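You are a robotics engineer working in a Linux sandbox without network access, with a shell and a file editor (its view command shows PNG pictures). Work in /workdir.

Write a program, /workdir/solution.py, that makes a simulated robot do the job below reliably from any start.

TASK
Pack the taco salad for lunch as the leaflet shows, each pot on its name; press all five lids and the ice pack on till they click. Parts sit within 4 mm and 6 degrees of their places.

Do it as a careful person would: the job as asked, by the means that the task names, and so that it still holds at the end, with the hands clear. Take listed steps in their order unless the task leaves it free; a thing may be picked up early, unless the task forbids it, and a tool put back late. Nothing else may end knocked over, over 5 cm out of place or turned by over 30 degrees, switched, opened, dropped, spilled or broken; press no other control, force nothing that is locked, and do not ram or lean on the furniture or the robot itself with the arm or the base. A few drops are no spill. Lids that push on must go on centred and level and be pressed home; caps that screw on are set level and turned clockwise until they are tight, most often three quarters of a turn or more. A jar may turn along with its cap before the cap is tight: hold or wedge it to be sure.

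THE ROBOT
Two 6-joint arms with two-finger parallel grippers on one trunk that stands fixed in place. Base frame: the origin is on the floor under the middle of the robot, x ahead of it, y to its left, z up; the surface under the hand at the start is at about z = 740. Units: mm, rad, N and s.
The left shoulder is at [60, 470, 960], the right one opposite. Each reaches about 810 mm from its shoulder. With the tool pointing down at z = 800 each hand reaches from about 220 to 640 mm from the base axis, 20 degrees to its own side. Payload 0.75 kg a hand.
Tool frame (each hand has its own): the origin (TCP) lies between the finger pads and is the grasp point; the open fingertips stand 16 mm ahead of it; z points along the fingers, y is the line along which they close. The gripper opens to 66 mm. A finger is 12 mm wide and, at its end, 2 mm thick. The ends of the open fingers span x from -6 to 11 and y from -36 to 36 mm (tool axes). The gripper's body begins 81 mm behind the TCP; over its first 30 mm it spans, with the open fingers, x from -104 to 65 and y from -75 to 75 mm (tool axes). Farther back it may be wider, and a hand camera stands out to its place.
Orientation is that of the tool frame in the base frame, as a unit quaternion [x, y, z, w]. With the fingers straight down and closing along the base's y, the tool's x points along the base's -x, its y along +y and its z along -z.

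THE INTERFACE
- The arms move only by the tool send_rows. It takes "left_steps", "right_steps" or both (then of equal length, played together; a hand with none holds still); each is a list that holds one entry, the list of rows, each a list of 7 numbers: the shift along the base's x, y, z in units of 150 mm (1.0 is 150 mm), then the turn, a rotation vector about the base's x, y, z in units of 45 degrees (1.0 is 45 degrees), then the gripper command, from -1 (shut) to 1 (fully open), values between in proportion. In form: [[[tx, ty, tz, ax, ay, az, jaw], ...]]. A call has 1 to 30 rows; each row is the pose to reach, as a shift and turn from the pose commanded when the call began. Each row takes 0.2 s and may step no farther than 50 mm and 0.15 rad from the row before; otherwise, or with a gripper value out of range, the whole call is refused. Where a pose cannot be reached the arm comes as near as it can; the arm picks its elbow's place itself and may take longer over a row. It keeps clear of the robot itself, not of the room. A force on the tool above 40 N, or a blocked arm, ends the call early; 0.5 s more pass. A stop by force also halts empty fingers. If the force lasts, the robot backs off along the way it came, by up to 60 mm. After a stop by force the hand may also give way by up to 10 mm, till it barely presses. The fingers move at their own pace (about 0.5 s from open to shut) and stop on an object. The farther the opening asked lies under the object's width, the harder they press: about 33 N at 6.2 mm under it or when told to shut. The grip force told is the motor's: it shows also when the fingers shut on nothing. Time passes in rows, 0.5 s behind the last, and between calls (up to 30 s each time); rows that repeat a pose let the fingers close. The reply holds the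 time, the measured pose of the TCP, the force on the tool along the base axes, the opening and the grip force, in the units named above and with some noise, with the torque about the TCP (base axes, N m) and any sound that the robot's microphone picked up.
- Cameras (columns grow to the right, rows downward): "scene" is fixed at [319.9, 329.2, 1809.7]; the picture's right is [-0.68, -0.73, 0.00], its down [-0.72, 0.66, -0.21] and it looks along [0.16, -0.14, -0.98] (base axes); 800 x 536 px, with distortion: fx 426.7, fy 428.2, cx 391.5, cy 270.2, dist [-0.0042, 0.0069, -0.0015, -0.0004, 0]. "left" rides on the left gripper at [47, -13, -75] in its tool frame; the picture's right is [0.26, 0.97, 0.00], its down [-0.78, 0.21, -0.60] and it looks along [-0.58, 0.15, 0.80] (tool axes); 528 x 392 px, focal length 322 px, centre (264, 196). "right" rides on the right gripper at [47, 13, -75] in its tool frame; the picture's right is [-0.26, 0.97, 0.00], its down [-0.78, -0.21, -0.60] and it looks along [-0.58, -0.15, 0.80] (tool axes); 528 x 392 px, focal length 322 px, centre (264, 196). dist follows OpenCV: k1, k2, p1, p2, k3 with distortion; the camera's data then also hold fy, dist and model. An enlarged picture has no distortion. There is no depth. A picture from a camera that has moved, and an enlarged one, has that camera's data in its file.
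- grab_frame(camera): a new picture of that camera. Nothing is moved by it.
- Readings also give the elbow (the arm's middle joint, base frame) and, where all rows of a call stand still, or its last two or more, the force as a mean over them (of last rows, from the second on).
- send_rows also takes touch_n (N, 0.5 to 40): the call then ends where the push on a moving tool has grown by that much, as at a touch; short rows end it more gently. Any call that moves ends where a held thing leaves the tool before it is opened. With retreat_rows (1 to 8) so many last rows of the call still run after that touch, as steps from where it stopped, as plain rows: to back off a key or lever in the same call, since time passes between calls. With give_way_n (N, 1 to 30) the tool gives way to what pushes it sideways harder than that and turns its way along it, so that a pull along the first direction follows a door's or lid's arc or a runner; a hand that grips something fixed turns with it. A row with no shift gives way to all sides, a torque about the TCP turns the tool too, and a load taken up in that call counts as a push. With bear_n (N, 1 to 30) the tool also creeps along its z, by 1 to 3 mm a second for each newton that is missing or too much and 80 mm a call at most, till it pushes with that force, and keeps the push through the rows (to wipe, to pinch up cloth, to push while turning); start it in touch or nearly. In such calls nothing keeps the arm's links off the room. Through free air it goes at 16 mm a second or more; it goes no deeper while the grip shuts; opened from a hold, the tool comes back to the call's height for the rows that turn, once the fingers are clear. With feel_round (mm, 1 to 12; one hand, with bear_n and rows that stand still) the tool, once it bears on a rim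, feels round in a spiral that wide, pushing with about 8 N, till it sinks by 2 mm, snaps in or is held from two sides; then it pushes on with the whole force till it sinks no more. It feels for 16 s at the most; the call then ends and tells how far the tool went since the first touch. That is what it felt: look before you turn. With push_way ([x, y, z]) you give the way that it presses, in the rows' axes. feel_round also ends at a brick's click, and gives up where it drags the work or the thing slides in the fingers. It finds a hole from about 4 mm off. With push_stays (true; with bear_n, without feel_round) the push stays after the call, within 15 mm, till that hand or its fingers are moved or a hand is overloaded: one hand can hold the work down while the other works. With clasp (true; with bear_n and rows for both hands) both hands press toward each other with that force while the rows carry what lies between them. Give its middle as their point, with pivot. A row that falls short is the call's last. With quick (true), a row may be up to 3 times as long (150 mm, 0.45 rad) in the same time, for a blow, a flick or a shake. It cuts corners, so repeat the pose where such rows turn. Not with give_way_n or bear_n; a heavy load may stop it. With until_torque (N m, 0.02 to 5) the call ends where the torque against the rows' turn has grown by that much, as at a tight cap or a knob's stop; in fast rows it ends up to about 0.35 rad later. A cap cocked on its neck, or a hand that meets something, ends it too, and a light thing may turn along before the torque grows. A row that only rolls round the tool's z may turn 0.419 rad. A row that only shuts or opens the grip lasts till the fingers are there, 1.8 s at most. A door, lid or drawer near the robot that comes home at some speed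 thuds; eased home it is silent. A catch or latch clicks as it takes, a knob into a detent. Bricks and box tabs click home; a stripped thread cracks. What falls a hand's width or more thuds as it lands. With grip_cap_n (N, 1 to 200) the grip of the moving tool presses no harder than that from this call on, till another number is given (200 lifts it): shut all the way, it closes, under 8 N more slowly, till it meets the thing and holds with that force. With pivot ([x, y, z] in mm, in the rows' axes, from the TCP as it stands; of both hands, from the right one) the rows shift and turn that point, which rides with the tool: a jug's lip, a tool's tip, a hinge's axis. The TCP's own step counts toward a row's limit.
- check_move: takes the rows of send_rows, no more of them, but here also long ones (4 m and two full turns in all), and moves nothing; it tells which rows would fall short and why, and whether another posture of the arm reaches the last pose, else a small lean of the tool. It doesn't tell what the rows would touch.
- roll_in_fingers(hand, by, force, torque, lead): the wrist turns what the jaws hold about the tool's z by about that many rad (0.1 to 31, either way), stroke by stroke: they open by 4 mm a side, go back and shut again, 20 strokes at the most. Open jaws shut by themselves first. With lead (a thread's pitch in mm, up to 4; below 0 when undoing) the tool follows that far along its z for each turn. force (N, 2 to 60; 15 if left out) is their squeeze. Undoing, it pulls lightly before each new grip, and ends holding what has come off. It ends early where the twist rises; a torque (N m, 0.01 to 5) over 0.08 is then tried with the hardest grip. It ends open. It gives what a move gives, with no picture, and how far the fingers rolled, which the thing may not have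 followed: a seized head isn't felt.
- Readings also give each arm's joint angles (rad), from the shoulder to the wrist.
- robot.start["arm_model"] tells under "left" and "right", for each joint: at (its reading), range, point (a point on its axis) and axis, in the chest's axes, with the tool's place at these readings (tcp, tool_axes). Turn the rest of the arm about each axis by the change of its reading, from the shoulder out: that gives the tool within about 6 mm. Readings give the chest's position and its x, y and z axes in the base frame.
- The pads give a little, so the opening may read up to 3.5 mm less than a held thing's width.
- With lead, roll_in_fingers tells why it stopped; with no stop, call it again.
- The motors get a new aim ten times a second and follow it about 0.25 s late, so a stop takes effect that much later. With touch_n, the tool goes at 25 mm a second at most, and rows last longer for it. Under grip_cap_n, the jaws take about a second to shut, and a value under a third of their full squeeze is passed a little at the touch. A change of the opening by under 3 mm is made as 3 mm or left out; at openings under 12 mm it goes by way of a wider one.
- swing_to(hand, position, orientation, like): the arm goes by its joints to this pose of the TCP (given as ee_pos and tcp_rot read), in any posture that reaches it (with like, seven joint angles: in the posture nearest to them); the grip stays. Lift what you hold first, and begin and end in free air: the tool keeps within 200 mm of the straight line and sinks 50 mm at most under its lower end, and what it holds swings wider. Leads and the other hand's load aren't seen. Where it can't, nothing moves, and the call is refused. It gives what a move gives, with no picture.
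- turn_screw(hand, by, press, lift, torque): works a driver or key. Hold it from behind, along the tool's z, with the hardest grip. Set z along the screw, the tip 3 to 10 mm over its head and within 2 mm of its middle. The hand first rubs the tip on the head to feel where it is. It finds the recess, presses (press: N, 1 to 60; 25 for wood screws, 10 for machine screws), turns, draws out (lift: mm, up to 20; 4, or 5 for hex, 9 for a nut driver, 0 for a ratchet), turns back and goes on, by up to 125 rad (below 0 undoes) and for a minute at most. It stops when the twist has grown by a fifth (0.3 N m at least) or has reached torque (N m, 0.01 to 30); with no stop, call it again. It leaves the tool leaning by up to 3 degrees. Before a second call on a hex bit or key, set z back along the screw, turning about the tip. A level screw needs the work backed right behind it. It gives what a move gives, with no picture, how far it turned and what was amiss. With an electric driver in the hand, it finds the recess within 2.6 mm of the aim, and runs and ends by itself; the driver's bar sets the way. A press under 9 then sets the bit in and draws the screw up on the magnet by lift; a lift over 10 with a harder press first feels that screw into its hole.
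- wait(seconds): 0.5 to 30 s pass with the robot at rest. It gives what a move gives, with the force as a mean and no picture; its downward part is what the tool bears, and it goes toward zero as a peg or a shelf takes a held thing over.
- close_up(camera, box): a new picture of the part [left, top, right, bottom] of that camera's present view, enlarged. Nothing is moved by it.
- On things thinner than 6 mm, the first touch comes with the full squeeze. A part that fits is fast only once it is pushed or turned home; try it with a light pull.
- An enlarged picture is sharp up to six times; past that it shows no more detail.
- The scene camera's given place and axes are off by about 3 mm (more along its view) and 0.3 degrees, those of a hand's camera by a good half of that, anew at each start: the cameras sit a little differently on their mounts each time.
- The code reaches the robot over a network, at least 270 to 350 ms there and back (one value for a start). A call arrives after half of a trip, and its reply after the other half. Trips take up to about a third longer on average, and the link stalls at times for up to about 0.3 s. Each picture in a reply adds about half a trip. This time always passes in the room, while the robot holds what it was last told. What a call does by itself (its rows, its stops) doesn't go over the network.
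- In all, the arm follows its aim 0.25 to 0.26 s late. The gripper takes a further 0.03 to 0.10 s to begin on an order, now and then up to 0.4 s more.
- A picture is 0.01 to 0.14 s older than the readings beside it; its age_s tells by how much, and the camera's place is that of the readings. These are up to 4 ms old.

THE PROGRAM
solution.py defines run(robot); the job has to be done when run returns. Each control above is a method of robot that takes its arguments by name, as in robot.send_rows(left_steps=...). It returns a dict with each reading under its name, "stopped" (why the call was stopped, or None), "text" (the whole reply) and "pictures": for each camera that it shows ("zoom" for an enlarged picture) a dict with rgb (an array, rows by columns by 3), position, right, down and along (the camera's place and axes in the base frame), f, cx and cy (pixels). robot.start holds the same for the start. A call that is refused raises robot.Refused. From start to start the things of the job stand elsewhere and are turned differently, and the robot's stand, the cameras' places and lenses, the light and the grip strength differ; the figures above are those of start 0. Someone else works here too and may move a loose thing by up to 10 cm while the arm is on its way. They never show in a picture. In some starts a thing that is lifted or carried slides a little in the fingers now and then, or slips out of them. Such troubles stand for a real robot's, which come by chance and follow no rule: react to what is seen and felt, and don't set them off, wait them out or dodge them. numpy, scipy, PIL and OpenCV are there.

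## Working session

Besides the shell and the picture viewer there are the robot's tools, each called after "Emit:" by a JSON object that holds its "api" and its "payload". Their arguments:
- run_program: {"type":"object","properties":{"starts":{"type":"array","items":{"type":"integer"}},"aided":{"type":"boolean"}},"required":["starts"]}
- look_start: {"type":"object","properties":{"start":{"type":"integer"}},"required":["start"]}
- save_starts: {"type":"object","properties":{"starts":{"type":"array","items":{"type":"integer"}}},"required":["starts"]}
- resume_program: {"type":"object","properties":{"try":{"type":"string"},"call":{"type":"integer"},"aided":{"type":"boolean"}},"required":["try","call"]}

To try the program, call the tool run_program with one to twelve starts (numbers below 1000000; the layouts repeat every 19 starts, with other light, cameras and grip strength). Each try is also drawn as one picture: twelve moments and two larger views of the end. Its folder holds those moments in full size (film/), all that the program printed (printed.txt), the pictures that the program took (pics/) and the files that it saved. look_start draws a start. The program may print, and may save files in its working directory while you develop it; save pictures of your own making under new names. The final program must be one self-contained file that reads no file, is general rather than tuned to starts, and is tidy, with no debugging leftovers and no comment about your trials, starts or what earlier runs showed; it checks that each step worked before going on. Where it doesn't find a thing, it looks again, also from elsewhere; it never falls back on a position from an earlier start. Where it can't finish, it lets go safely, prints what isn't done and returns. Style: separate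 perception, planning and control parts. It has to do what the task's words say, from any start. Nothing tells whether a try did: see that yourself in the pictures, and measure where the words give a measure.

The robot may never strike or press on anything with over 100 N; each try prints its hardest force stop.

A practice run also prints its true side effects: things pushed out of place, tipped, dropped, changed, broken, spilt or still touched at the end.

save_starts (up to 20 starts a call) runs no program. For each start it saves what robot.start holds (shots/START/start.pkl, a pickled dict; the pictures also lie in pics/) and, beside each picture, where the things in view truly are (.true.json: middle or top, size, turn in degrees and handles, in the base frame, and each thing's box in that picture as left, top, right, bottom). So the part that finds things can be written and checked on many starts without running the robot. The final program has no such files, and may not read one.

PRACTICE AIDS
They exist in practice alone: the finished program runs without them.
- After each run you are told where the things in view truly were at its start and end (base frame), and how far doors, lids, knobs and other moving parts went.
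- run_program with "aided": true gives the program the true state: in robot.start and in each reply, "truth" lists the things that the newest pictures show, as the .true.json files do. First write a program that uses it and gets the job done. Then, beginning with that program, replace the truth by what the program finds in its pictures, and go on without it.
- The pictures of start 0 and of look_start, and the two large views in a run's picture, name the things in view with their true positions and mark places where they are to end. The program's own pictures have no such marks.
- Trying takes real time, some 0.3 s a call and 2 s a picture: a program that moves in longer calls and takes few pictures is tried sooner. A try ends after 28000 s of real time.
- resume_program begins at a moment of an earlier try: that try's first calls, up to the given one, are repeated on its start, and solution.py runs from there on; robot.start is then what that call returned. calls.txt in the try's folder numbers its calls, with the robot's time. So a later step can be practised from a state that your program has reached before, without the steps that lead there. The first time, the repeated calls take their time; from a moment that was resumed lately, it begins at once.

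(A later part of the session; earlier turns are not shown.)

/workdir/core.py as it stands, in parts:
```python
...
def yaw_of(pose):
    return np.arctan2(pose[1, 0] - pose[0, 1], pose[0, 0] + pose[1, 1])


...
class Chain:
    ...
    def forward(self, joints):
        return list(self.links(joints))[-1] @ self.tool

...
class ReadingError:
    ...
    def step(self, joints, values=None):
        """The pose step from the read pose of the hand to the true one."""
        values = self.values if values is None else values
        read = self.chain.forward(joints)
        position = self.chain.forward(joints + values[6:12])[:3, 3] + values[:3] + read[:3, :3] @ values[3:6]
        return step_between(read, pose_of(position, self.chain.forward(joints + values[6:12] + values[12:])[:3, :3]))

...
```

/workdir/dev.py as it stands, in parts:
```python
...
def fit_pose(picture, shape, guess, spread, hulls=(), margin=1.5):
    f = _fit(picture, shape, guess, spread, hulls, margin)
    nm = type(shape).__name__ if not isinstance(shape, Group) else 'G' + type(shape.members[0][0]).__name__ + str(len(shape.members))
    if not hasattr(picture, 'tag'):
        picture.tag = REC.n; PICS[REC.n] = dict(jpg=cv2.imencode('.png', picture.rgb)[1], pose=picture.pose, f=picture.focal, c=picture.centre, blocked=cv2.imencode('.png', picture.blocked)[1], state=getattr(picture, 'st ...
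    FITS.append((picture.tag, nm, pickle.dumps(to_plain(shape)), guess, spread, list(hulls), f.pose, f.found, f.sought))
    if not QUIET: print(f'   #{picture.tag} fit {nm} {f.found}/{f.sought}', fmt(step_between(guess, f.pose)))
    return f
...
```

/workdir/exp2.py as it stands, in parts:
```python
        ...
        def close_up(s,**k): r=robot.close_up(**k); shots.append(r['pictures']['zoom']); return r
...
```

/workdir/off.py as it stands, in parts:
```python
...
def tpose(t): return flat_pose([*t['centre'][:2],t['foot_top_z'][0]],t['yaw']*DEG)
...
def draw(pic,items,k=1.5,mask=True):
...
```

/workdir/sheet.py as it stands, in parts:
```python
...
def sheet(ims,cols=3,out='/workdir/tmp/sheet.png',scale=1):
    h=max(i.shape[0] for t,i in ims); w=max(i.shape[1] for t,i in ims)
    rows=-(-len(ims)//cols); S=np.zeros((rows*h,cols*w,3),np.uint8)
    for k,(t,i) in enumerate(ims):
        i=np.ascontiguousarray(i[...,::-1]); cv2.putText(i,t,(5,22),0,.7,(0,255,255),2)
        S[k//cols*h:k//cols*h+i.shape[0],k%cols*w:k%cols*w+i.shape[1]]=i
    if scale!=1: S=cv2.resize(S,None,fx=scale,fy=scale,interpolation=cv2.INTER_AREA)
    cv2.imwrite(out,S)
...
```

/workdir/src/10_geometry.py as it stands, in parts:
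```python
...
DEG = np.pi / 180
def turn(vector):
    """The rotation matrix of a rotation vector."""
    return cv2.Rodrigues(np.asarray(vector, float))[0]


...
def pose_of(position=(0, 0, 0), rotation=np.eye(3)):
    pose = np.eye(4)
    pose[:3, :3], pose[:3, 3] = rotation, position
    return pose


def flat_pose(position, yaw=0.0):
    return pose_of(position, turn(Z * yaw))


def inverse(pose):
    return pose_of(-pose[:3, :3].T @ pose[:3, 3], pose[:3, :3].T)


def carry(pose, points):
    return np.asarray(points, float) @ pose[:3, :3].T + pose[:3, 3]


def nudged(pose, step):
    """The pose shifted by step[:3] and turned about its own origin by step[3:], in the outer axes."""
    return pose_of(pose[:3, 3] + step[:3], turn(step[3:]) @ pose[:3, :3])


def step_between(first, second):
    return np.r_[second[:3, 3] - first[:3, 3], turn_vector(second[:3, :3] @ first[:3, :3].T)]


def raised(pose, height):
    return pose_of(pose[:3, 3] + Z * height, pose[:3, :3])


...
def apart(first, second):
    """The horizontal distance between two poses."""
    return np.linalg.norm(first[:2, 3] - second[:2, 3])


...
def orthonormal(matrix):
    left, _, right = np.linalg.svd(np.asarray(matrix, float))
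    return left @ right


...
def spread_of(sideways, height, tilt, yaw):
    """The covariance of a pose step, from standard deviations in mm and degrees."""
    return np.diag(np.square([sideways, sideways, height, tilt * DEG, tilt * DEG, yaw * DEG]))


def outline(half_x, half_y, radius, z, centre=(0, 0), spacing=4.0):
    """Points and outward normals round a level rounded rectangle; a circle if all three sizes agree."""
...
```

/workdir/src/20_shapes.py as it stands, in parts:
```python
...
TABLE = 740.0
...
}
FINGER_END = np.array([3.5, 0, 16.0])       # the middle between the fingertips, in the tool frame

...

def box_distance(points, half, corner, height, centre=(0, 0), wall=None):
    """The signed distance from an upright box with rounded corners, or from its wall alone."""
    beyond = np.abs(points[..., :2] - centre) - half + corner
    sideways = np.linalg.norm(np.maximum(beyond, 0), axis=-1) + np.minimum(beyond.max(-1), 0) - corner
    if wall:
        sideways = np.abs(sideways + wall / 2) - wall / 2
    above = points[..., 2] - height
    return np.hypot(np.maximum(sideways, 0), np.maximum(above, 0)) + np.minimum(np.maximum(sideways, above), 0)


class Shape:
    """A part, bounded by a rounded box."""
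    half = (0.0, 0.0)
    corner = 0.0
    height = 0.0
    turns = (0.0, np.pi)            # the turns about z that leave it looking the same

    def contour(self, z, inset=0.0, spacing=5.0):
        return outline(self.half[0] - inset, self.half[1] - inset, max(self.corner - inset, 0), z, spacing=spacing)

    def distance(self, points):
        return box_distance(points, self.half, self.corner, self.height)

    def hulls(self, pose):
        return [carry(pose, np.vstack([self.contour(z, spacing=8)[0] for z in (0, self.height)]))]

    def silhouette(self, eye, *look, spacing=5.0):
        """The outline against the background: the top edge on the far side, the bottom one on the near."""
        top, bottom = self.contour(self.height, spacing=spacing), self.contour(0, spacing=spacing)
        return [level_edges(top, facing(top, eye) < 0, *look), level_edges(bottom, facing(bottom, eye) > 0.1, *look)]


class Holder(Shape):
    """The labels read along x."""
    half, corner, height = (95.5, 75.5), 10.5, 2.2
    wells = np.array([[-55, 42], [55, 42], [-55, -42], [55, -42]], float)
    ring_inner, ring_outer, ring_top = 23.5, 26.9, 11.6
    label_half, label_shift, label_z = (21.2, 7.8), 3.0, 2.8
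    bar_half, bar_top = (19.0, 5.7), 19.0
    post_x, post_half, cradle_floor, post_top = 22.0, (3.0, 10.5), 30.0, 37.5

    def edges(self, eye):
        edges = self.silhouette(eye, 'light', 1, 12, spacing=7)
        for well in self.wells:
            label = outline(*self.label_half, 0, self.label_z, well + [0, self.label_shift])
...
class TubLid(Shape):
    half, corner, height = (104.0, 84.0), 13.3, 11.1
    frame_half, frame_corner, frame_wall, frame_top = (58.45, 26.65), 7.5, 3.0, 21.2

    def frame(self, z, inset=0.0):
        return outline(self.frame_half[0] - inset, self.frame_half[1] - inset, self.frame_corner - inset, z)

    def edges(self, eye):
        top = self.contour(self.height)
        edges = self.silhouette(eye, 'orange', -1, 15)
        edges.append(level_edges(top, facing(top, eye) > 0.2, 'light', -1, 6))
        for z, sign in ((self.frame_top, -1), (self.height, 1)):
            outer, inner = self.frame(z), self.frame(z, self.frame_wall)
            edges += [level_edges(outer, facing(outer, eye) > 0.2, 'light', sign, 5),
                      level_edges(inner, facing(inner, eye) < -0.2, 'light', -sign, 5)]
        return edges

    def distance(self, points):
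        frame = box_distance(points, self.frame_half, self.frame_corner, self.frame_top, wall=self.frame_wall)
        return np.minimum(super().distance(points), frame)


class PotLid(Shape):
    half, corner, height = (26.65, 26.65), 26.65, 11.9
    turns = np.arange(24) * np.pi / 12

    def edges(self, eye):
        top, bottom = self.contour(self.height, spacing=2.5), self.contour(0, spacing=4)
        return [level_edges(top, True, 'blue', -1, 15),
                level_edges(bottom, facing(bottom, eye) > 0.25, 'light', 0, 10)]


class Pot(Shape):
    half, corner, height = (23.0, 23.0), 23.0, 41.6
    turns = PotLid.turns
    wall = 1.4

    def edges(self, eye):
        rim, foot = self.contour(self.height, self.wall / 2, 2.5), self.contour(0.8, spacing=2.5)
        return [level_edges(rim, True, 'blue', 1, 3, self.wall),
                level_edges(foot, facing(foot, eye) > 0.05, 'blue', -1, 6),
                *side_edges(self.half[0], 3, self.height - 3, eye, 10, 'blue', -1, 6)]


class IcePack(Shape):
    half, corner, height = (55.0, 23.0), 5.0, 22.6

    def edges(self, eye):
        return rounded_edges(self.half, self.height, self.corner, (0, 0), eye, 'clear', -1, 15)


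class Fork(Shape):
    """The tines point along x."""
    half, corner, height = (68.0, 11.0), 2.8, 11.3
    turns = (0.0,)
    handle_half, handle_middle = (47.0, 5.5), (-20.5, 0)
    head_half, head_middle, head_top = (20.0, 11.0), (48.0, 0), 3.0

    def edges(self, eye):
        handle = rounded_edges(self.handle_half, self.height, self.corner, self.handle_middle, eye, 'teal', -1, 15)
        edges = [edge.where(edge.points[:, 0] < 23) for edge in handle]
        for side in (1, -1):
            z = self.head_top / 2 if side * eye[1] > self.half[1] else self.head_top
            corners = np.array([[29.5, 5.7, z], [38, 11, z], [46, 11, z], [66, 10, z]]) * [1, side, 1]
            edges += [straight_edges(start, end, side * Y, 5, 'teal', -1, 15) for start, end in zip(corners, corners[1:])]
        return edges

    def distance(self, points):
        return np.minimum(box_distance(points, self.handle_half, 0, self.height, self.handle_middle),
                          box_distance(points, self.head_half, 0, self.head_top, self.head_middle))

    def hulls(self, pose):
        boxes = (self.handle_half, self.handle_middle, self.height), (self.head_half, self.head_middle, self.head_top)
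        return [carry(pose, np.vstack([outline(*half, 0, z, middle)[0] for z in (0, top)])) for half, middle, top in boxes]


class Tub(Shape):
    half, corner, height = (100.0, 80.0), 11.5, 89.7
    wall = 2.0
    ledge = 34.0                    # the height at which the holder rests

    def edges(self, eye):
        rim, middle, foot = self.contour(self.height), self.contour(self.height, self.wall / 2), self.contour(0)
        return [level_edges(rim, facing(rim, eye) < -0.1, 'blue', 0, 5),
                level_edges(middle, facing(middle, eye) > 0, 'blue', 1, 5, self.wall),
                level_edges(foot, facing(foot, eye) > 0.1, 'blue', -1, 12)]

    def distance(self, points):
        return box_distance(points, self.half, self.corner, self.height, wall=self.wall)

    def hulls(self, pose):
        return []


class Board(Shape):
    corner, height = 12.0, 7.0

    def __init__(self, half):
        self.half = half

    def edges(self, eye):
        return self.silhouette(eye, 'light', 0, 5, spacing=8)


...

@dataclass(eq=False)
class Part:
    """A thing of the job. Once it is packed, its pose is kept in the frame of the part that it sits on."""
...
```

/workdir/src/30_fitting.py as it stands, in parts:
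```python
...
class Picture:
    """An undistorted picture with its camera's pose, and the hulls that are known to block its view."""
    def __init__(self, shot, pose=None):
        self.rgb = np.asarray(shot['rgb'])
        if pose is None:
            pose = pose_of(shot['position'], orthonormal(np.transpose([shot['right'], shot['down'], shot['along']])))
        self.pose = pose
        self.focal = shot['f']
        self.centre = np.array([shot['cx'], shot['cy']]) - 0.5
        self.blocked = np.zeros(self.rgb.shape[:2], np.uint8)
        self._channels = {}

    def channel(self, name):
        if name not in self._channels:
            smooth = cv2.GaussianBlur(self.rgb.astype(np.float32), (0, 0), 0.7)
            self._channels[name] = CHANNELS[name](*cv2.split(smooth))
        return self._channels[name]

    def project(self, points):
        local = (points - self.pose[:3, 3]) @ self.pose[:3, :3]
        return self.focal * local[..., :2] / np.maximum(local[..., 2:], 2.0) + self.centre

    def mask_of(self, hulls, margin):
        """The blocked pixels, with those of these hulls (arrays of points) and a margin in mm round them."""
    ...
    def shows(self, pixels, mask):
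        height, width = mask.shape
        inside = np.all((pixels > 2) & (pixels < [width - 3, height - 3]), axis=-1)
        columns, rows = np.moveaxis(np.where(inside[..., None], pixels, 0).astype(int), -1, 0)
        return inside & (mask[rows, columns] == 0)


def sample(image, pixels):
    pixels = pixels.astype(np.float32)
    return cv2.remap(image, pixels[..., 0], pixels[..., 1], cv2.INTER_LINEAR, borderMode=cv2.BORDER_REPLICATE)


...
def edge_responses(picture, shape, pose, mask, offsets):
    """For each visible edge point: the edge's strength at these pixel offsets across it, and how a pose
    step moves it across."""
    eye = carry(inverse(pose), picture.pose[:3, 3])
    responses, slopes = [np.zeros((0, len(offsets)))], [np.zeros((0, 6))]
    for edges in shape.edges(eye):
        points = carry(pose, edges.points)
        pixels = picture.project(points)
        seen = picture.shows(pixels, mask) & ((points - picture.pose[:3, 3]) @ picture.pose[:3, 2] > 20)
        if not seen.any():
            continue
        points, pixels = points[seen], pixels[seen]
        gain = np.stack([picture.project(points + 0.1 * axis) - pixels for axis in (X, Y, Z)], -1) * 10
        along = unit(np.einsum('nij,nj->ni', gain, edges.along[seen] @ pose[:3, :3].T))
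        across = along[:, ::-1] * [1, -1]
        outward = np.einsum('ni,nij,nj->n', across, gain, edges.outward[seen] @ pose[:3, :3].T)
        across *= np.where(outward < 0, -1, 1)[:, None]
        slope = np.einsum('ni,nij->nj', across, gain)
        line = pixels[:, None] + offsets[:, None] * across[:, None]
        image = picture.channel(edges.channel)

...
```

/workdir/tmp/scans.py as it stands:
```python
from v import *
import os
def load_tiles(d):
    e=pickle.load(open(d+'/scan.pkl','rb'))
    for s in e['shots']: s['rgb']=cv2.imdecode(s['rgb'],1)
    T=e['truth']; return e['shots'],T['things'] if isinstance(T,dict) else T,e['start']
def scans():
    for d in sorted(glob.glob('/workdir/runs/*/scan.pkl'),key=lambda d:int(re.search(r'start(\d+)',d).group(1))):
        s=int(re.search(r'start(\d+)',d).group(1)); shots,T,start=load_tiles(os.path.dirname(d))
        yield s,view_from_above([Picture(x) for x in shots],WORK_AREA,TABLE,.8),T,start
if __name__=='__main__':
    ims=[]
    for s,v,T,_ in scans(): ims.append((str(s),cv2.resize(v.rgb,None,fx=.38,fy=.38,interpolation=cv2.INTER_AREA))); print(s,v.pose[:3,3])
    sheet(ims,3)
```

View /workdir/tmp/sheet.png

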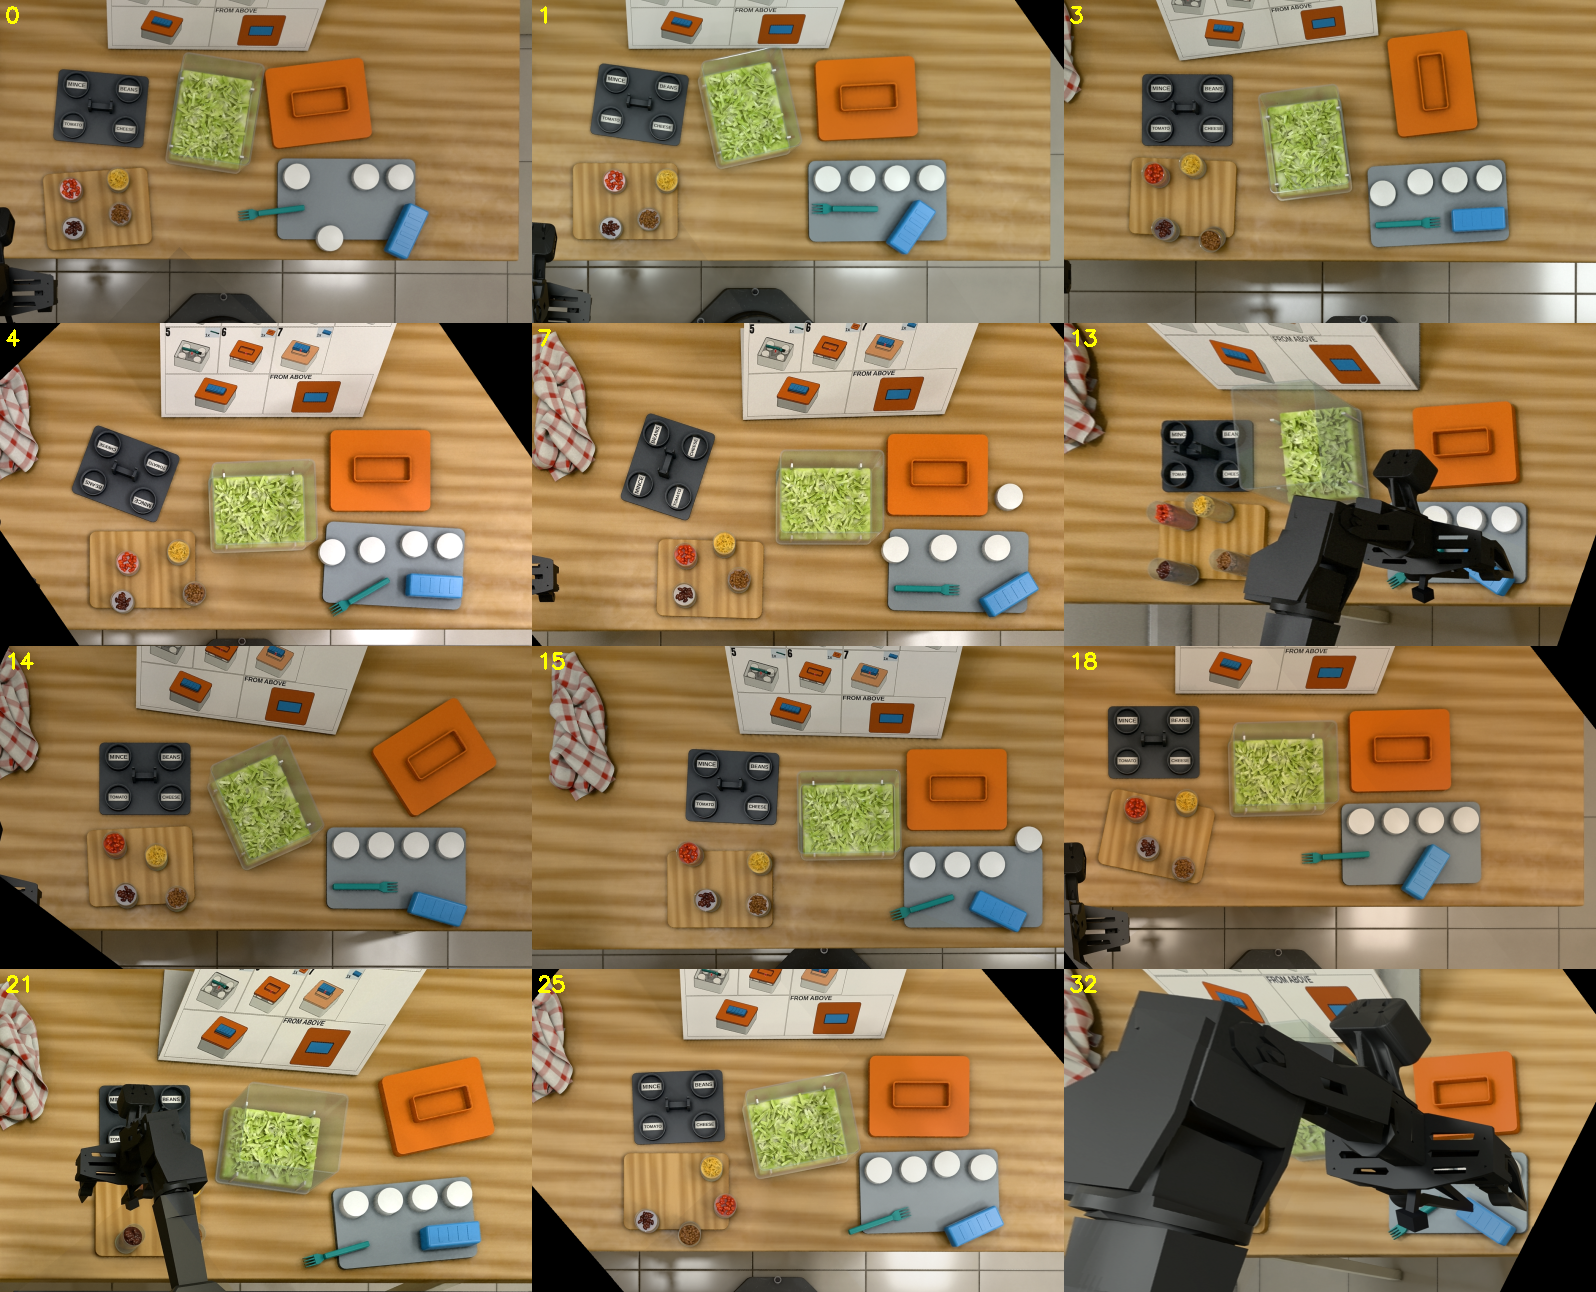

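```bash
cd /workdir && mkdir -p old && cp -r src old/src_ctx4 && cp dev.py old/dev_ctx4.py && python3 - <<'E'
import re
g=open('src/10_geometry.py').read()
g=g.replace('''def raised(pose, height):''','''def lever(pose, point):
    """How a step of the pose, in its own axes, moves something that rides on it at this point."""
    rotation = pose[:3, :3]
    return np.block([[rotation, np.cross(rotation.T, point - pose[:3, 3]).T], [np.zeros((3, 3)), rotation]])


def raised(pose, height):''')
g=g.replace('''def flat_pose(position, yaw=0.0):
    return pose_of(position, turn(Z * yaw))
''','''def flat_pose(position, yaw=0.0):
    return pose_of(position, turn(Z * yaw))


def spin(yaw):
    return flat_pose((0, 0, 0), yaw)
''')
open('src/10_geometry.py','w').write(g)
s=open('src/20_shapes.py').read()
s=s[:s.index('@dataclass(eq=False)\nclass Part:')].rstrip()+'\n'
s=s.replace('''    """A part, bounded by a rounded box."""
    half = (0.0, 0.0)
    corner = 0.0
    height = 0.0
    turns = (0.0, np.pi)            # the turns about z that leave it looking the same
''','''    """A part, bounded by a rounded box."""
    half = (0.0, 0.0)
    corner = 0.0
    height = 0.0
    turns = (0.0, np.pi)            # the turns about z that leave it looking the same
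    colour = None                   # against the table: log brightness, log red / green, log green / blue
    large = False                   # a large part lies flat on the table itself

    @property
    def face(self):
        """The half sizes, the corner radius and the height of the patch that shows its colour from above."""
        return self.half, self.corner, self.height
''')
s=s.replace('''    half, corner, height = (95.5, 75.5), 10.5, 2.2
''','''    half, corner, height = (95.5, 75.5), 10.5, 2.2
    colour, large = (-0.62, -0.25, -0.44), True
''')
s=s.replace('''    half, corner, height = (104.0, 84.0), 13.3, 11.1
''','''    half, corner, height = (104.0, 84.0), 13.3, 11.1
    colour, large = (-0.43, 0.45, 0.85), True
''')
s=s.replace('''    turns = np.arange(24) * np.pi / 12
''','''    turns = np.arange(24) * np.pi / 12
    colour = (0.6, -0.2, -0.38)
''')
s=s.replace('''    turns = PotLid.turns
    wall = 1.4
''','''    turns = PotLid.turns
    face = (20.0, 20.0), 20.0, 32.0
    wall = 1.4

    def __init__(self, colour):
        self.colour = colour
''')
s=s.replace('''    half, corner, height = (55.0, 23.0), 5.0, 22.6
''','''    half, corner, height = (55.0, 23.0), 5.0, 22.6
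    colour = (0.17, -0.71, -0.69)
''')
s=s.replace('''    turns = (0.0,)
''','''    turns = (0.0,)
    colour = (-0.28, -1.29, -0.38)
    face = (68.0, 6.5), 2.8, 7.0
''')
s=s.replace('''    half, corner, height = (100.0, 80.0), 11.5, 89.7
''','''    half, corner, height = (100.0, 80.0), 11.5, 89.7
    colour, large = (0.13, -0.29, 0.22), True
    face = (97.0, 77.0), 10.0, 20.0
''')
s=s.replace('''    corner, height = 12.0, 7.0

    def __init__(self, half):
        self.half = half
''','''    corner, height, large = 12.0, 7.0, True

    def __init__(self, half, colour=None):
        self.half, self.colour = half, colour
''')
s=s.replace('''FINGER_END =''','''FILLINGS = {'MINCE': (-0.59, 0.2, 0.29), 'BEANS': (-0.87, 0.32, -0.2),
            'TOMATO': (-0.62, 0.81, 0.2), 'CHEESE': (-0.06, 0.04, 0.69)}
FINGER_END =''')
open('src/20_shapes.py','w').write(s)
E
cat > src/35_estimation.py <<'E'


# =====================================================================================================
# Perception: what is known of the poses, and how well
# =====================================================================================================

class Frame:
    """An estimated pose, kept in the frame of the base that it rides on. Its error is a step in its own axes."""

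    def __init__(self, local=None):
        self.local, self.base = local, None

    @property
    def pose(self):
        return self.local if self.base is None else self.base.pose @ self.local

    @property
    def root(self):
        return self if self.base is None else self.base.root

    def rides_on(self, other):
        return self is other or (self.base is not None and self.base.rides_on(other))

    def effect(self, point):
        return lever(self.pose, point)

    def correct(self, step):
        self.local = self.local @ pose_of(step[:3], turn(step[3:]))


class Part(Frame):
    def __init__(self, name, shape):
        super().__init__()
        self.name, self.shape = name, shape

    def distance(self, points):
        return self.shape.distance(carry(inverse(self.pose), points))


class Hand(Frame):
    """Where a hand truly is, from its readings and a model of their error.

    The parameters: a shift in the base frame, a shift in the tool frame, offsets of the six joints, further
    offsets of the joints that only turn the hand, and a small pose step that holds near this posture alone.
    """
    SPREAD = np.diag(np.square(np.r_[4, 4, 4, 2, 2, 2, np.full(6, 0.6 * DEG), np.array([0.3, 0.5, 0.5, 4, 4, 5]) * DEG,
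                                     np.full(3, 0.6), np.full(3, 0.15 * DEG)]))

    def __init__(self, chain):
        super().__init__()
        self.chain = chain
        self.values = np.zeros(len(self.SPREAD))
        self.joints = self.reading = None
        self.seen_at = np.zeros(6)

    def error(self, joints, values=None):
        """The pose step from the read pose of the hand to the true one."""
        values = self.values if values is None else values
        read = self.chain.forward(joints)
        position = self.chain.forward(joints + values[6:12])[:3, 3] + values[:3] + read[:3, :3] @ values[3:6]
        rotation = self.chain.forward(joints + values[6:12] + values[12:18])[:3, :3]
        return step_between(read, pose_of(position, rotation)) + values[18:]

    def take(self, joints, reading):
        self.joints, self.reading = joints, reading
        self.local = nudged(reading, self.error(joints))

    def effect(self, point):
        error = self.error(self.joints)
        slopes = np.transpose([(self.error(self.joints, self.values + 1e-4 * axis) - error) / 1e-4
                               for axis in np.eye(len(self.values))])
        return lever(pose_of(self.pose[:3, 3]), point) @ slopes

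    def correct(self, step):
        self.values = self.values + step
        self.take(self.joints, self.reading)

    def fade(self):
        """Forget of the local pose step as much as the arm has moved since the last call; return the shares kept."""
        kept = np.ones(len(self.values))
        kept[18:] = np.exp(-np.linalg.norm(self.joints - self.seen_at) / 0.8)
        self.seen_at = self.joints
        self.correct(self.values * (kept - 1))
        return kept


class Filter:
    """One Kalman filter for the errors of all frames, so that each picture corrects both hand and part."""

    def __init__(self):
        self.slots, self.spread = {}, np.zeros((0, 0))

    def loosen(self, frame, spread, kept=1.0):
        """Add to a frame's covariance, after scaling down its old error."""
        if frame not in self.slots:
            self.slots[frame] = slice(len(self.spread), len(self.spread) + len(spread))
            self.spread = np.pad(self.spread, (0, len(spread)))
        slot = self.slots[frame]
        self.spread[slot] *= np.reshape(kept, (-1, 1))
        self.spread[:, slot] *= kept
        self.spread[slot, slot] += spread

    def slopes(self, frame, point):
        """How the errors move something that rides on this frame at this point."""
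        slopes = np.zeros((6, len(self.spread)))
        while frame is not None:
            slopes[:, self.slots[frame]] = frame.effect(point)
            frame = frame.base
        return slopes

    def update(self, slopes, information, evidence, noise):
        """Take in a measurement, given in information form and with this further noise."""
        reach = self.spread @ slopes.T
        gain = reach @ np.linalg.inv(np.eye(6) + information @ (slopes @ reach + noise))
        self.spread = self.spread - gain @ information @ reach.T
        self.spread = (self.spread + self.spread.T) / 2
        for frame, slot in self.slots.items():
            frame.correct(gain[slot] @ evidence)
E
cat > src/40_finding.py <<'E'


# =====================================================================================================
# Perception: searching the table
# =====================================================================================================

WORK_AREA = np.array([[200.0, -520], [860, 620]])
LOOKING_DOWN = np.array([[0, -1.0, 0], [-1, 0, 0], [0, 0, -1]])
SCAN_SCALE, SEARCH_SCALE = 0.8, 2.4         # mm a pixel
COLOUR_TOLERANCE = np.array([0.3, 0.17, 0.2])


def table_grid(z, scale):
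    x, y = np.meshgrid(*(np.arange(high, low, -scale) for low, high in WORK_AREA.T), indexing='ij')
    return np.dstack([x, y, np.full_like(x, z)])


def view_from_above(pictures):
    """Pictures from one place, joined and turned as if the camera had looked straight down.
    Each is laid over those before it, with their exposure."""
    eye, points = pictures[0].pose[:3, 3], table_grid(TABLE, SCAN_SCALE)
    rgb, blocked = np.zeros(points.shape, np.uint8), np.ones(points.shape[:2], np.uint8)
    for picture in pictures:
        shown = picture.sees(points, picture.blocked) & pictures[0].sees(points, pictures[0].blocked)
        colours, overlap = sample(picture.rgb, picture.project(points)), shown & (blocked == 0)
        gain = (rgb[overlap].mean(0) + 1) / (colours[overlap].mean(0) + 1) if overlap.any() else 1
        rgb[shown], blocked[shown] = np.minimum(colours[shown] * gain, 255), 0
    cy, cx = (WORK_AREA[1] - eye[:2]) / SCAN_SCALE + 0.5
    view = Picture(dict(rgb=rgb, f=(eye[2] - TABLE) / SCAN_SCALE, cx=cx, cy=cy), pose_of(eye, LOOKING_DOWN))
    view.blocked = blocked
    return view


def scan_table(robot, camera, whole):
    """A sharp view from above of all that this picture shows of the table, made of enlarged pictures."""
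    size = np.array(whole.rgb.shape[1::-1])
    grid = table_grid(TABLE, 50)
    grid = grid[whole.sees(grid, whole.blocked)]
    pixels = whole.project(grid)
    zoom = np.median((grid - whole.pose[:3, 3]) @ whole.pose[:3, 2]) / whole.focal / SCAN_SCALE
    tile = size / np.clip(zoom, 1, 5)
    low, span = pixels.min(0), np.maximum(np.ptp(pixels, axis=0) - tile, 0)
    counts = np.ceil(span / (0.94 * tile)).astype(int) + 1
    pictures = [whole]
    for corner in itertools.product(*map(np.linspace, low, low + span, counts)):
        corner = np.minimum(corner, size - tile)
        if np.any(np.all((pixels >= corner) & (pixels <= corner + tile), 1)):
            box = [int(value) for value in np.r_[corner, corner + tile]]
            pictures.append(Picture(robot.close_up(camera=camera, box=box)['pictures']['zoom']))
            pictures[-1].pose = whole.pose @ inverse(whole.told) @ pictures[-1].told
    return view_from_above(pictures)


def colour_likeness(view, colour):
    """How near each pixel is to this colour, which is given against that of the wooden table."""
    red, green, blue = cv2.split(np.log(cv2.GaussianBlur(view.rgb, (0, 0), 2) + np.float32(12)))
    colours = np.dstack([(red + green + blue) / 3, red - green, green - blue])
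    wood = (view.blocked == 0) & np.all((colours > [4.1, 0.05, 0.15]) & (colours < [5.5, 0.45, 0.75]), -1)
    table = np.median(colours[wood][::20], 0) if wood.any() else np.array([4.85, 0.2, 0.4])
    return 1 / (1 + np.sum(((colours - table - colour) / COLOUR_TOLERANCE) ** 2, -1, dtype=np.float32) / 4) ** 2


def sharp_steps(view):
    """How much of a sharp edge each pixel shows; the soft grain of the wood counts for little."""
    light = np.log(view.channel('light') + 12)
    return np.minimum(np.abs(light - cv2.GaussianBlur(light, (0, 0), 2)) / 0.025, 1)


def likely_poses(view, shape, floor, hulls):
    """The few poses on this floor at which the view looks most like the part, leaving out these hulls.
    A part without a colour of its own is sought by its outline."""
    half, corner, height = shape.face
    points = table_grid(floor + height, SEARCH_SCALE)
    likeness = sharp_steps(view) if shape.colour is None else colour_likeness(view, shape.colour)
    likeness = sample(cv2.blur(likeness, (3, 3)), view.project(points)) * view.sees(points, view.mask_of(hulls, 0))
    reach = int((np.hypot(*half) + 12) / SEARCH_SCALE)
    patch = np.moveaxis(np.mgrid[reach:-reach - 1:-1, reach:-reach - 1:-1], 0, -1) * SEARCH_SCALE
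    yaws = [0.0] if len(shape.turns) > 2 else np.arange(0, np.pi, (2 if shape.colour is None else 5) * DEG)
    scores = []
    for yaw in yaws:
        outside = outline_distance(patch @ turn(Z * yaw)[:2, :2], half, corner)
        inner = np.abs(outside) < 2.2 if shape.colour is None else (outside < -1) & (outside > -22)
        outer = (outside > 4) & (outside < 11)
        scores.append(cv2.filter2D(likeness, -1, inner / inner.sum() - outer / outer.sum(), borderType=cv2.BORDER_CONSTANT))
    best, poses = np.max(scores, 0), []
    for _ in range(4):
        row, column = np.unravel_index(np.argmax(best), best.shape)
        if best[row, column] > 0.1:
            yaw = yaws[np.argmax([score[row, column] for score in scores])]
            poses.append((best[row, column], flat_pose([*points[row, column, :2], floor], yaw)))
        best[np.linalg.norm(points - points[row, column], axis=-1) < 25] = 0
    return poses
E
python3 - <<'E'
s=open('/workdir/src/20_shapes.py').read()
s=s.replace('''def box_distance(points, half, corner, height, centre=(0, 0), wall=None):
    """The signed distance from an upright box with rounded corners, or from its wall alone."""
    beyond = np.abs(points[..., :2] - centre) - half + corner
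    sideways = np.linalg.norm(np.maximum(beyond, 0), axis=-1) + np.minimum(beyond.max(-1), 0) - corner
''','''def outline_distance(points, half, corner):
    """The signed distance from a rounded rectangle, seen from above."""
    beyond = np.abs(points[..., :2]) - half + corner
    return np.linalg.norm(np.maximum(beyond, 0), axis=-1) + np.minimum(beyond.max(-1), 0) - corner


def box_distance(points, half, corner, height, centre=(0, 0), wall=None):
    """The signed distance from an upright box with rounded corners, or from its wall alone."""
    sideways = outline_distance(points[..., :2] - centre, half, corner)
''')
open('/workdir/src/20_shapes.py','w').write(s)
s=open('/workdir/src/30_fitting.py').read()
s=s.replace('''        if pose is None:
            pose = pose_of(shot['position'], orthonormal(np.transpose([shot['right'], shot['down'], shot['along']])))
        self.pose = pose
''','''        if pose is None:
            pose = pose_of(shot['position'], orthonormal(np.transpose([shot['right'], shot['down'], shot['along']])))
        self.pose = self.told = pose
        self.carrier = self.mount = None
''')
s=s.replace('''    def channel(self, name):''','''    def fix_to(self, carrier):
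        """Note the frame on which the camera rides, so that the picture can follow corrections to it."""
        self.carrier, self.mount = carrier, inverse(carrier.pose) @ self.pose
        return self

    def channel(self, name):''')
s=s.replace('''        return inside & (mask[rows, columns] == 0)
''','''        return inside & (mask[rows, columns] == 0)

    def sees(self, points, mask):
        return self.shows(self.project(points), mask) & ((points - self.pose[:3, 3]) @ self.pose[:3, 2] > 20)
''')
s=s.replace('''        pixels = picture.project(points)
        seen = picture.shows(pixels, mask) & ((points - picture.pose[:3, 3]) @ picture.pose[:3, 2] > 20)
        if not seen.any():
            continue
        points, pixels = points[seen], pixels[seen]
''','''        seen = picture.sees(points, mask)
        if not seen.any():
            continue
        points = points[seen]
        pixels = picture.project(points)
''')
open('/workdir/src/30_fitting.py','w').write(s)
E
sed -i 's/view_from_above(\[Picture(x) for x in shots\],WORK_AREA,TABLE,.8)/view_from_above([Picture(x) for x in shots])/' tmp/scans.py
cat > tmp/a.py <<'E'
import sys; sys.path.insert(0,'tmp')
from scans import *
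S={'pot lid':PotLid(),'ice pack':IcePack(),'travel fork':Fork(),'tub lid':TubLid(),'pot holder':Holder(),'salad tub':Tub(),'tomato pot':Pot(FILLINGS['TOMATO']),'cheese pot':Pot(FILLINGS['CHEESE']),'bean pot':Pot(FILLINGS['BEANS']),'mince pot':Pot(FILLINGS['MINCE']),'grey':Board((145.,85.),(0.12,-0.26,-0.43)),'wood':Board((110.,80.))}
R={n:[] for n in S}
for s,v,T,start in scans():
    for n,sh in S.items():
        ts=[t for t in T if t['name']==n or (t['name']=='prep board' and n==('grey' if t['size'][0]>250 else 'wood'))]
        t0=time.time(); c=likely_poses(v,sh,TABLE+(0 if sh.large else 7),[]); out=[]
        for sc,p in c:
            ok=any(apart(p,tpose(t))<22 for t in ts)
            f=max((fit_pose(v,sh,p@spin(y),spread_of(4,1,.2,3)) for y in ([0,np.pi] if n in('travel fork','pot holder') else [0])),key=lambda f:f.found)
            out.append((ok,sc,f.support))
        R[n].append((s,out))
for n,r in R.items():
    print(n)
    print('  true ',' | '.join(f"{s}:"+(lambda a:'%.2f/%.2f'%min(a) if a else '--')([(sc,su) for ok,sc,su in o if ok]) for s,o in r))
    print('  false',' | '.join(f"{s}:"+(lambda a:'%.2f/%.2f'%max(a,key=lambda x:x[0]+x[1]) if a else '--')([(sc,su) for ok,sc,su in o if not ok]) for s,o in r))
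E
time ./r tmp/a.py
```

```text
pot lid
  true  0:0.74/1.00 | 1:0.76/1.00 | 3:0.71/1.00 | 4:0.64/0.94 | 7:0.70/1.00 | 13:0.53/0.27 | 14:0.72/1.00 | 15:0.70/1.00 | 18:0.77/1.00 | 21:0.68/0.93 | 25:0.70/0.98 | 32:--
  false 0:-- | 1:-- | 3:-- | 4:-- | 7:-- | 13:0.50/0.26 | 14:-- | 15:-- | 18:-- | 21:-- | 25:-- | 32:0.49/0.32
ice pack
  true  0:0.35/0.57 | 1:0.47/0.57 | 3:0.27/0.79 | 4:0.71/0.79 | 7:0.46/0.48 | 13:0.22/0.49 | 14:0.47/0.91 | 15:0.29/0.48 | 18:0.45/0.57 | 21:0.36/0.70 | 25:0.63/0.64 | 32:0.35/0.56
  false 0:0.42/0.58 | 1:0.51/0.58 | 3:0.17/0.49 | 4:0.47/0.52 | 7:0.43/0.41 | 13:0.22/0.34 | 14:0.32/0.53 | 15:0.23/0.36 | 18:0.46/0.58 | 21:0.44/0.74 | 25:0.43/0.41 | 32:0.36/0.39
travel fork
  true  0:0.54/0.98 | 1:0.58/1.00 | 3:0.60/1.00 | 4:0.47/0.69 | 7:0.59/1.00 | 13:-- | 14:0.63/1.00 | 15:0.41/1.00 | 18:0.68/1.00 | 21:0.48/0.82 | 25:0.40/0.98 | 32:--
  false 0:0.49/0.69 | 1:0.48/0.63 | 3:0.50/0.66 | 4:0.42/0.68 | 7:0.47/0.73 | 13:-- | 14:0.49/0.71 | 15:0.33/0.67 | 18:0.53/0.87 | 21:0.48/0.69 | 25:0.30/0.70 | 32:--
tub lid
  true  0:0.67/0.99 | 1:0.64/0.99 | 3:0.76/0.98 | 4:0.47/0.98 | 7:0.73/0.99 | 13:0.33/0.58 | 14:0.69/0.98 | 15:0.75/0.96 | 18:0.33/1.00 | 21:0.62/0.99 | 25:0.38/0.99 | 32:0.14/0.85
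  false 0:0.34/0.44 | 1:0.37/0.43 | 3:0.36/0.41 | 4:0.26/0.54 | 7:0.38/0.57 | 13:0.36/0.42 | 14:0.34/0.98 | 15:0.43/0.63 | 18:0.37/0.54 | 21:0.32/0.58 | 25:0.24/0.47 | 32:0.15/0.33
pot holder
  true  0:0.75/1.00 | 1:0.73/1.00 | 3:0.73/1.00 | 4:0.73/1.00 | 7:0.69/1.00 | 13:0.51/0.93 | 14:0.72/1.00 | 15:0.34/0.20 | 18:0.72/1.00 | 21:0.37/0.47 | 25:0.73/1.00 | 32:--
  false 0:0.36/0.39 | 1:0.35/0.30 | 3:0.35/0.38 | 4:0.35/0.30 | 7:0.35/0.41 | 13:0.33/0.19 | 14:0.35/0.21 | 15:0.33/0.30 | 18:0.35/0.25 | 21:0.29/0.14 | 25:0.35/0.26 | 32:0.40/0.12
salad tub
  true  0:0.40/0.99 | 1:0.37/0.91 | 3:0.31/0.71 | 4:0.38/0.97 | 7:0.43/0.99 | 13:0.37/0.65 | 14:0.37/1.00 | 15:0.43/0.98 | 18:0.43/1.00 | 21:0.24/0.50 | 25:0.37/0.99 | 32:--
  false 0:0.30/0.59 | 1:0.27/0.76 | 3:0.23/0.57 | 4:0.27/0.67 | 7:0.26/0.73 | 13:0.25/0.40 | 14:0.25/0.68 | 15:0.24/0.63 | 18:0.31/0.67 | 21:0.24/0.44 | 25:0.25/0.71 | 32:0.14/0.28
tomato pot
  true  0:0.29/0.60 | 1:0.29/0.66 | 3:0.56/0.99 | 4:0.42/0.89 | 7:0.51/0.96 | 13:0.32/0.73 | 14:0.61/1.00 | 15:0.55/0.90 | 18:0.62/1.00 | 21:-- | 25:0.52/0.98 | 32:--
  false 0:-- | 1:-- | 3:-- | 4:-- | 7:-- | 13:-- | 14:-- | 15:-- | 18:-- | 21:0.10/0.36 | 25:-- | 32:--
cheese pot
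  true  0:0.66/0.99 | 1:0.64/0.94 | 3:0.66/0.91 | 4:0.62/1.00 | 7:0.67/0.96 | 13:0.34/0.78 | 14:0.66/0.96 | 15:0.66/0.86 | 18:0.69/1.00 | 21:-- | 25:0.62/1.00 | 32:--
  false 0:-- | 1:-- | 3:0.11/0.24 | 4:0.10/0.27 | 7:0.11/0.26 | 13:0.18/0.14 | 14:0.19/0.06 | 15:0.11/0.24 | 18:0.11/0.16 | 21:0.14/0.19 | 25:-- | 32:--
bean pot
  true  0:0.29/0.66 | 1:0.30/0.54 | 3:0.44/0.98 | 4:0.36/0.82 | 7:0.34/0.72 | 13:0.31/0.86 | 14:0.34/0.73 | 15:0.35/0.69 | 18:0.35/0.90 | 21:0.57/0.98 | 25:0.33/0.80 | 32:--
  false 0:-- | 1:-- | 3:-- | 4:-- | 7:-- | 13:0.13/0.31 | 14:-- | 15:-- | 18:-- | 21:0.11/0.51 | 25:-- | 32:0.14/0.36
mince pot
  true  0:0.44/0.81 | 1:0.46/0.68 | 3:0.63/0.52 | 4:0.49/1.00 | 7:0.54/1.00 | 13:-- | 14:0.54/0.97 | 15:0.52/0.72 | 18:0.50/0.98 | 21:-- | 25:0.61/0.90 | 32:--
  false 0:0.23/0.21 | 1:0.19/0.37 | 3:0.31/0.24 | 4:0.36/0.26 | 7:0.29/0.30 | 13:0.28/0.30 | 14:0.32/0.22 | 15:0.33/0.27 | 18:0.22/0.24 | 21:0.24/0.24 | 25:0.34/0.24 | 32:0.25/0.25
grey
  true  0:-- | 1:-- | 3:-- | 4:0.59/0.73 | 7:0.61/0.85 | 13:0.35/0.67 | 14:0.65/0.66 | 15:0.67/0.65 | 18:-- | 21:0.62/0.85 | 25:0.33/0.51 | 32:0.24/0.60
  false 0:0.59/0.82 | 1:0.69/0.95 | 3:0.66/0.62 | 4:0.42/0.64 | 7:0.43/0.58 | 13:0.30/0.98 | 14:0.40/0.42 | 15:0.42/0.60 | 18:0.69/0.68 | 21:0.40/0.61 | 25:0.38/0.45 | 32:0.26/0.25
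wood
  true  0:0.53/0.95 | 1:0.52/0.86 | 3:0.37/0.74 | 4:0.41/0.94 | 7:0.49/0.76 | 13:-- | 14:0.47/0.79 | 15:0.48/0.88 | 18:0.51/0.79 | 21:-- | 25:0.44/0.81 | 32:--
  false 0:0.43/0.59 | 1:0.41/0.58 | 3:0.32/0.87 | 4:0.39/0.72 | 7:0.40/0.66 | 13:0.40/0.63 | 14:0.40/0.64 | 15:0.35/0.69 | 18:0.44/0.67 | 21:0.42/0.67 | 25:0.40/0.55 | 32:0.32/0.60
real	1m24.519s
user	1m51.232s
sys	0m3.832s
```

```bash
cd /workdir && cat > tmp/b.py <<'E'
import sys; sys.path.insert(0,'tmp')
from scans import *
S={'ice pack':IcePack(),'pot holder':Holder(),'grey':Board((145.,85.),(0.12,-0.26,-0.43))}
ims=[]
for s,v,T,start in scans():
    if s not in(0,15): continue
    print([(t['name'],t['centre'],t['size']) for t in T if t['name'] in('ice pack','pot holder','prep board')])
    items=[]
    for n,sh in S.items():
        c=likely_poses(v,sh,TABLE+(0 if sh.large else 7),[])
        for k,(sc,p) in enumerate(c[:2]):
            f=fit_pose(v,sh,p,spread_of(4,1,.2,3)); print(s,n,round(sc,2),p[:3,3],round(yaw_of(p)/DEG),f.pose[:3,3],f.found,f.sought)
            if k==0: items.append((sh,f.pose))
    ims.append((str(s),draw(v,items,1)[100:760,150:1250]))
sheet(ims,1)
E
./r tmp/b.py
```

```text
[('pot holder', [652.0, 387.0, 759.0], [191.0, 151.0, 38.0]), ('ice pack', [395.0, -249.0, 758.0], [110.0, 46.0, 23.0]), ('prep board', [440.0, 393.0, 743.0], [220.0, 160.0, 7.0])]
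0 ice pack 0.62 [ 392. -244.  747.] 155 [ 391.71 -244.36  747.18] 90 90
0 ice pack 0.42 [ 368.  -234.4  747. ] 155 [ 368.1  -233.33  747.08] 52 90
0 pot holder 0.75 [ 651.2  387.2  740. ] 85 [ 657.47  387.15  739.61] 169 263
0 pot holder 0.36 [ 672.8  406.4  740. ] 175 [ 672.89  405.75  739.96] 50 240
0 grey 0.59 [ 461.6 -126.4  740. ] 90 [ 459.38 -129.2   739.98] 63 77
0 grey 0.46 [461.6 -80.8 740. ] 90 [459.7  -82.04 740.1 ] 37 77
[('pot holder', [575.0, 173.0, 759.0], [191.0, 151.0, 38.0]), ('ice pack', [311.0, -377.0, 758.0], [110.0, 46.0, 23.0]), ('prep board', [363.0, -330.0, 743.0], [290.0, 170.0, 7.0]), ('prep board', [360.0, 200.0, 743.0], [220.0, 160.0, 7.0])]
15 ice pack 0.36 [ 322.4 -373.6  747. ] 65 [ 320.62 -374.04  747.1 ] 82 90
15 ice pack 0.29 [ 310.4 -397.6  747. ] 65 [ 309.66 -396.47  746.91] 43 90
15 pot holder 0.67 [ 584.   178.4  740. ] 85 [ 582.29  177.59  742.08] 200 271
15 pot holder 0.34 [ 562.4  159.2  740. ] 175 [ 562.33  158.6   740.08] 52 266
15 grey 0.67 [ 372.8 -328.   740. ] 90 [ 372.21 -326.48  739.85] 49 75
15 grey 0.42 [ 771.2   34.4  740. ] 90 [ 777.72   32.42  740.15] 44 73
```

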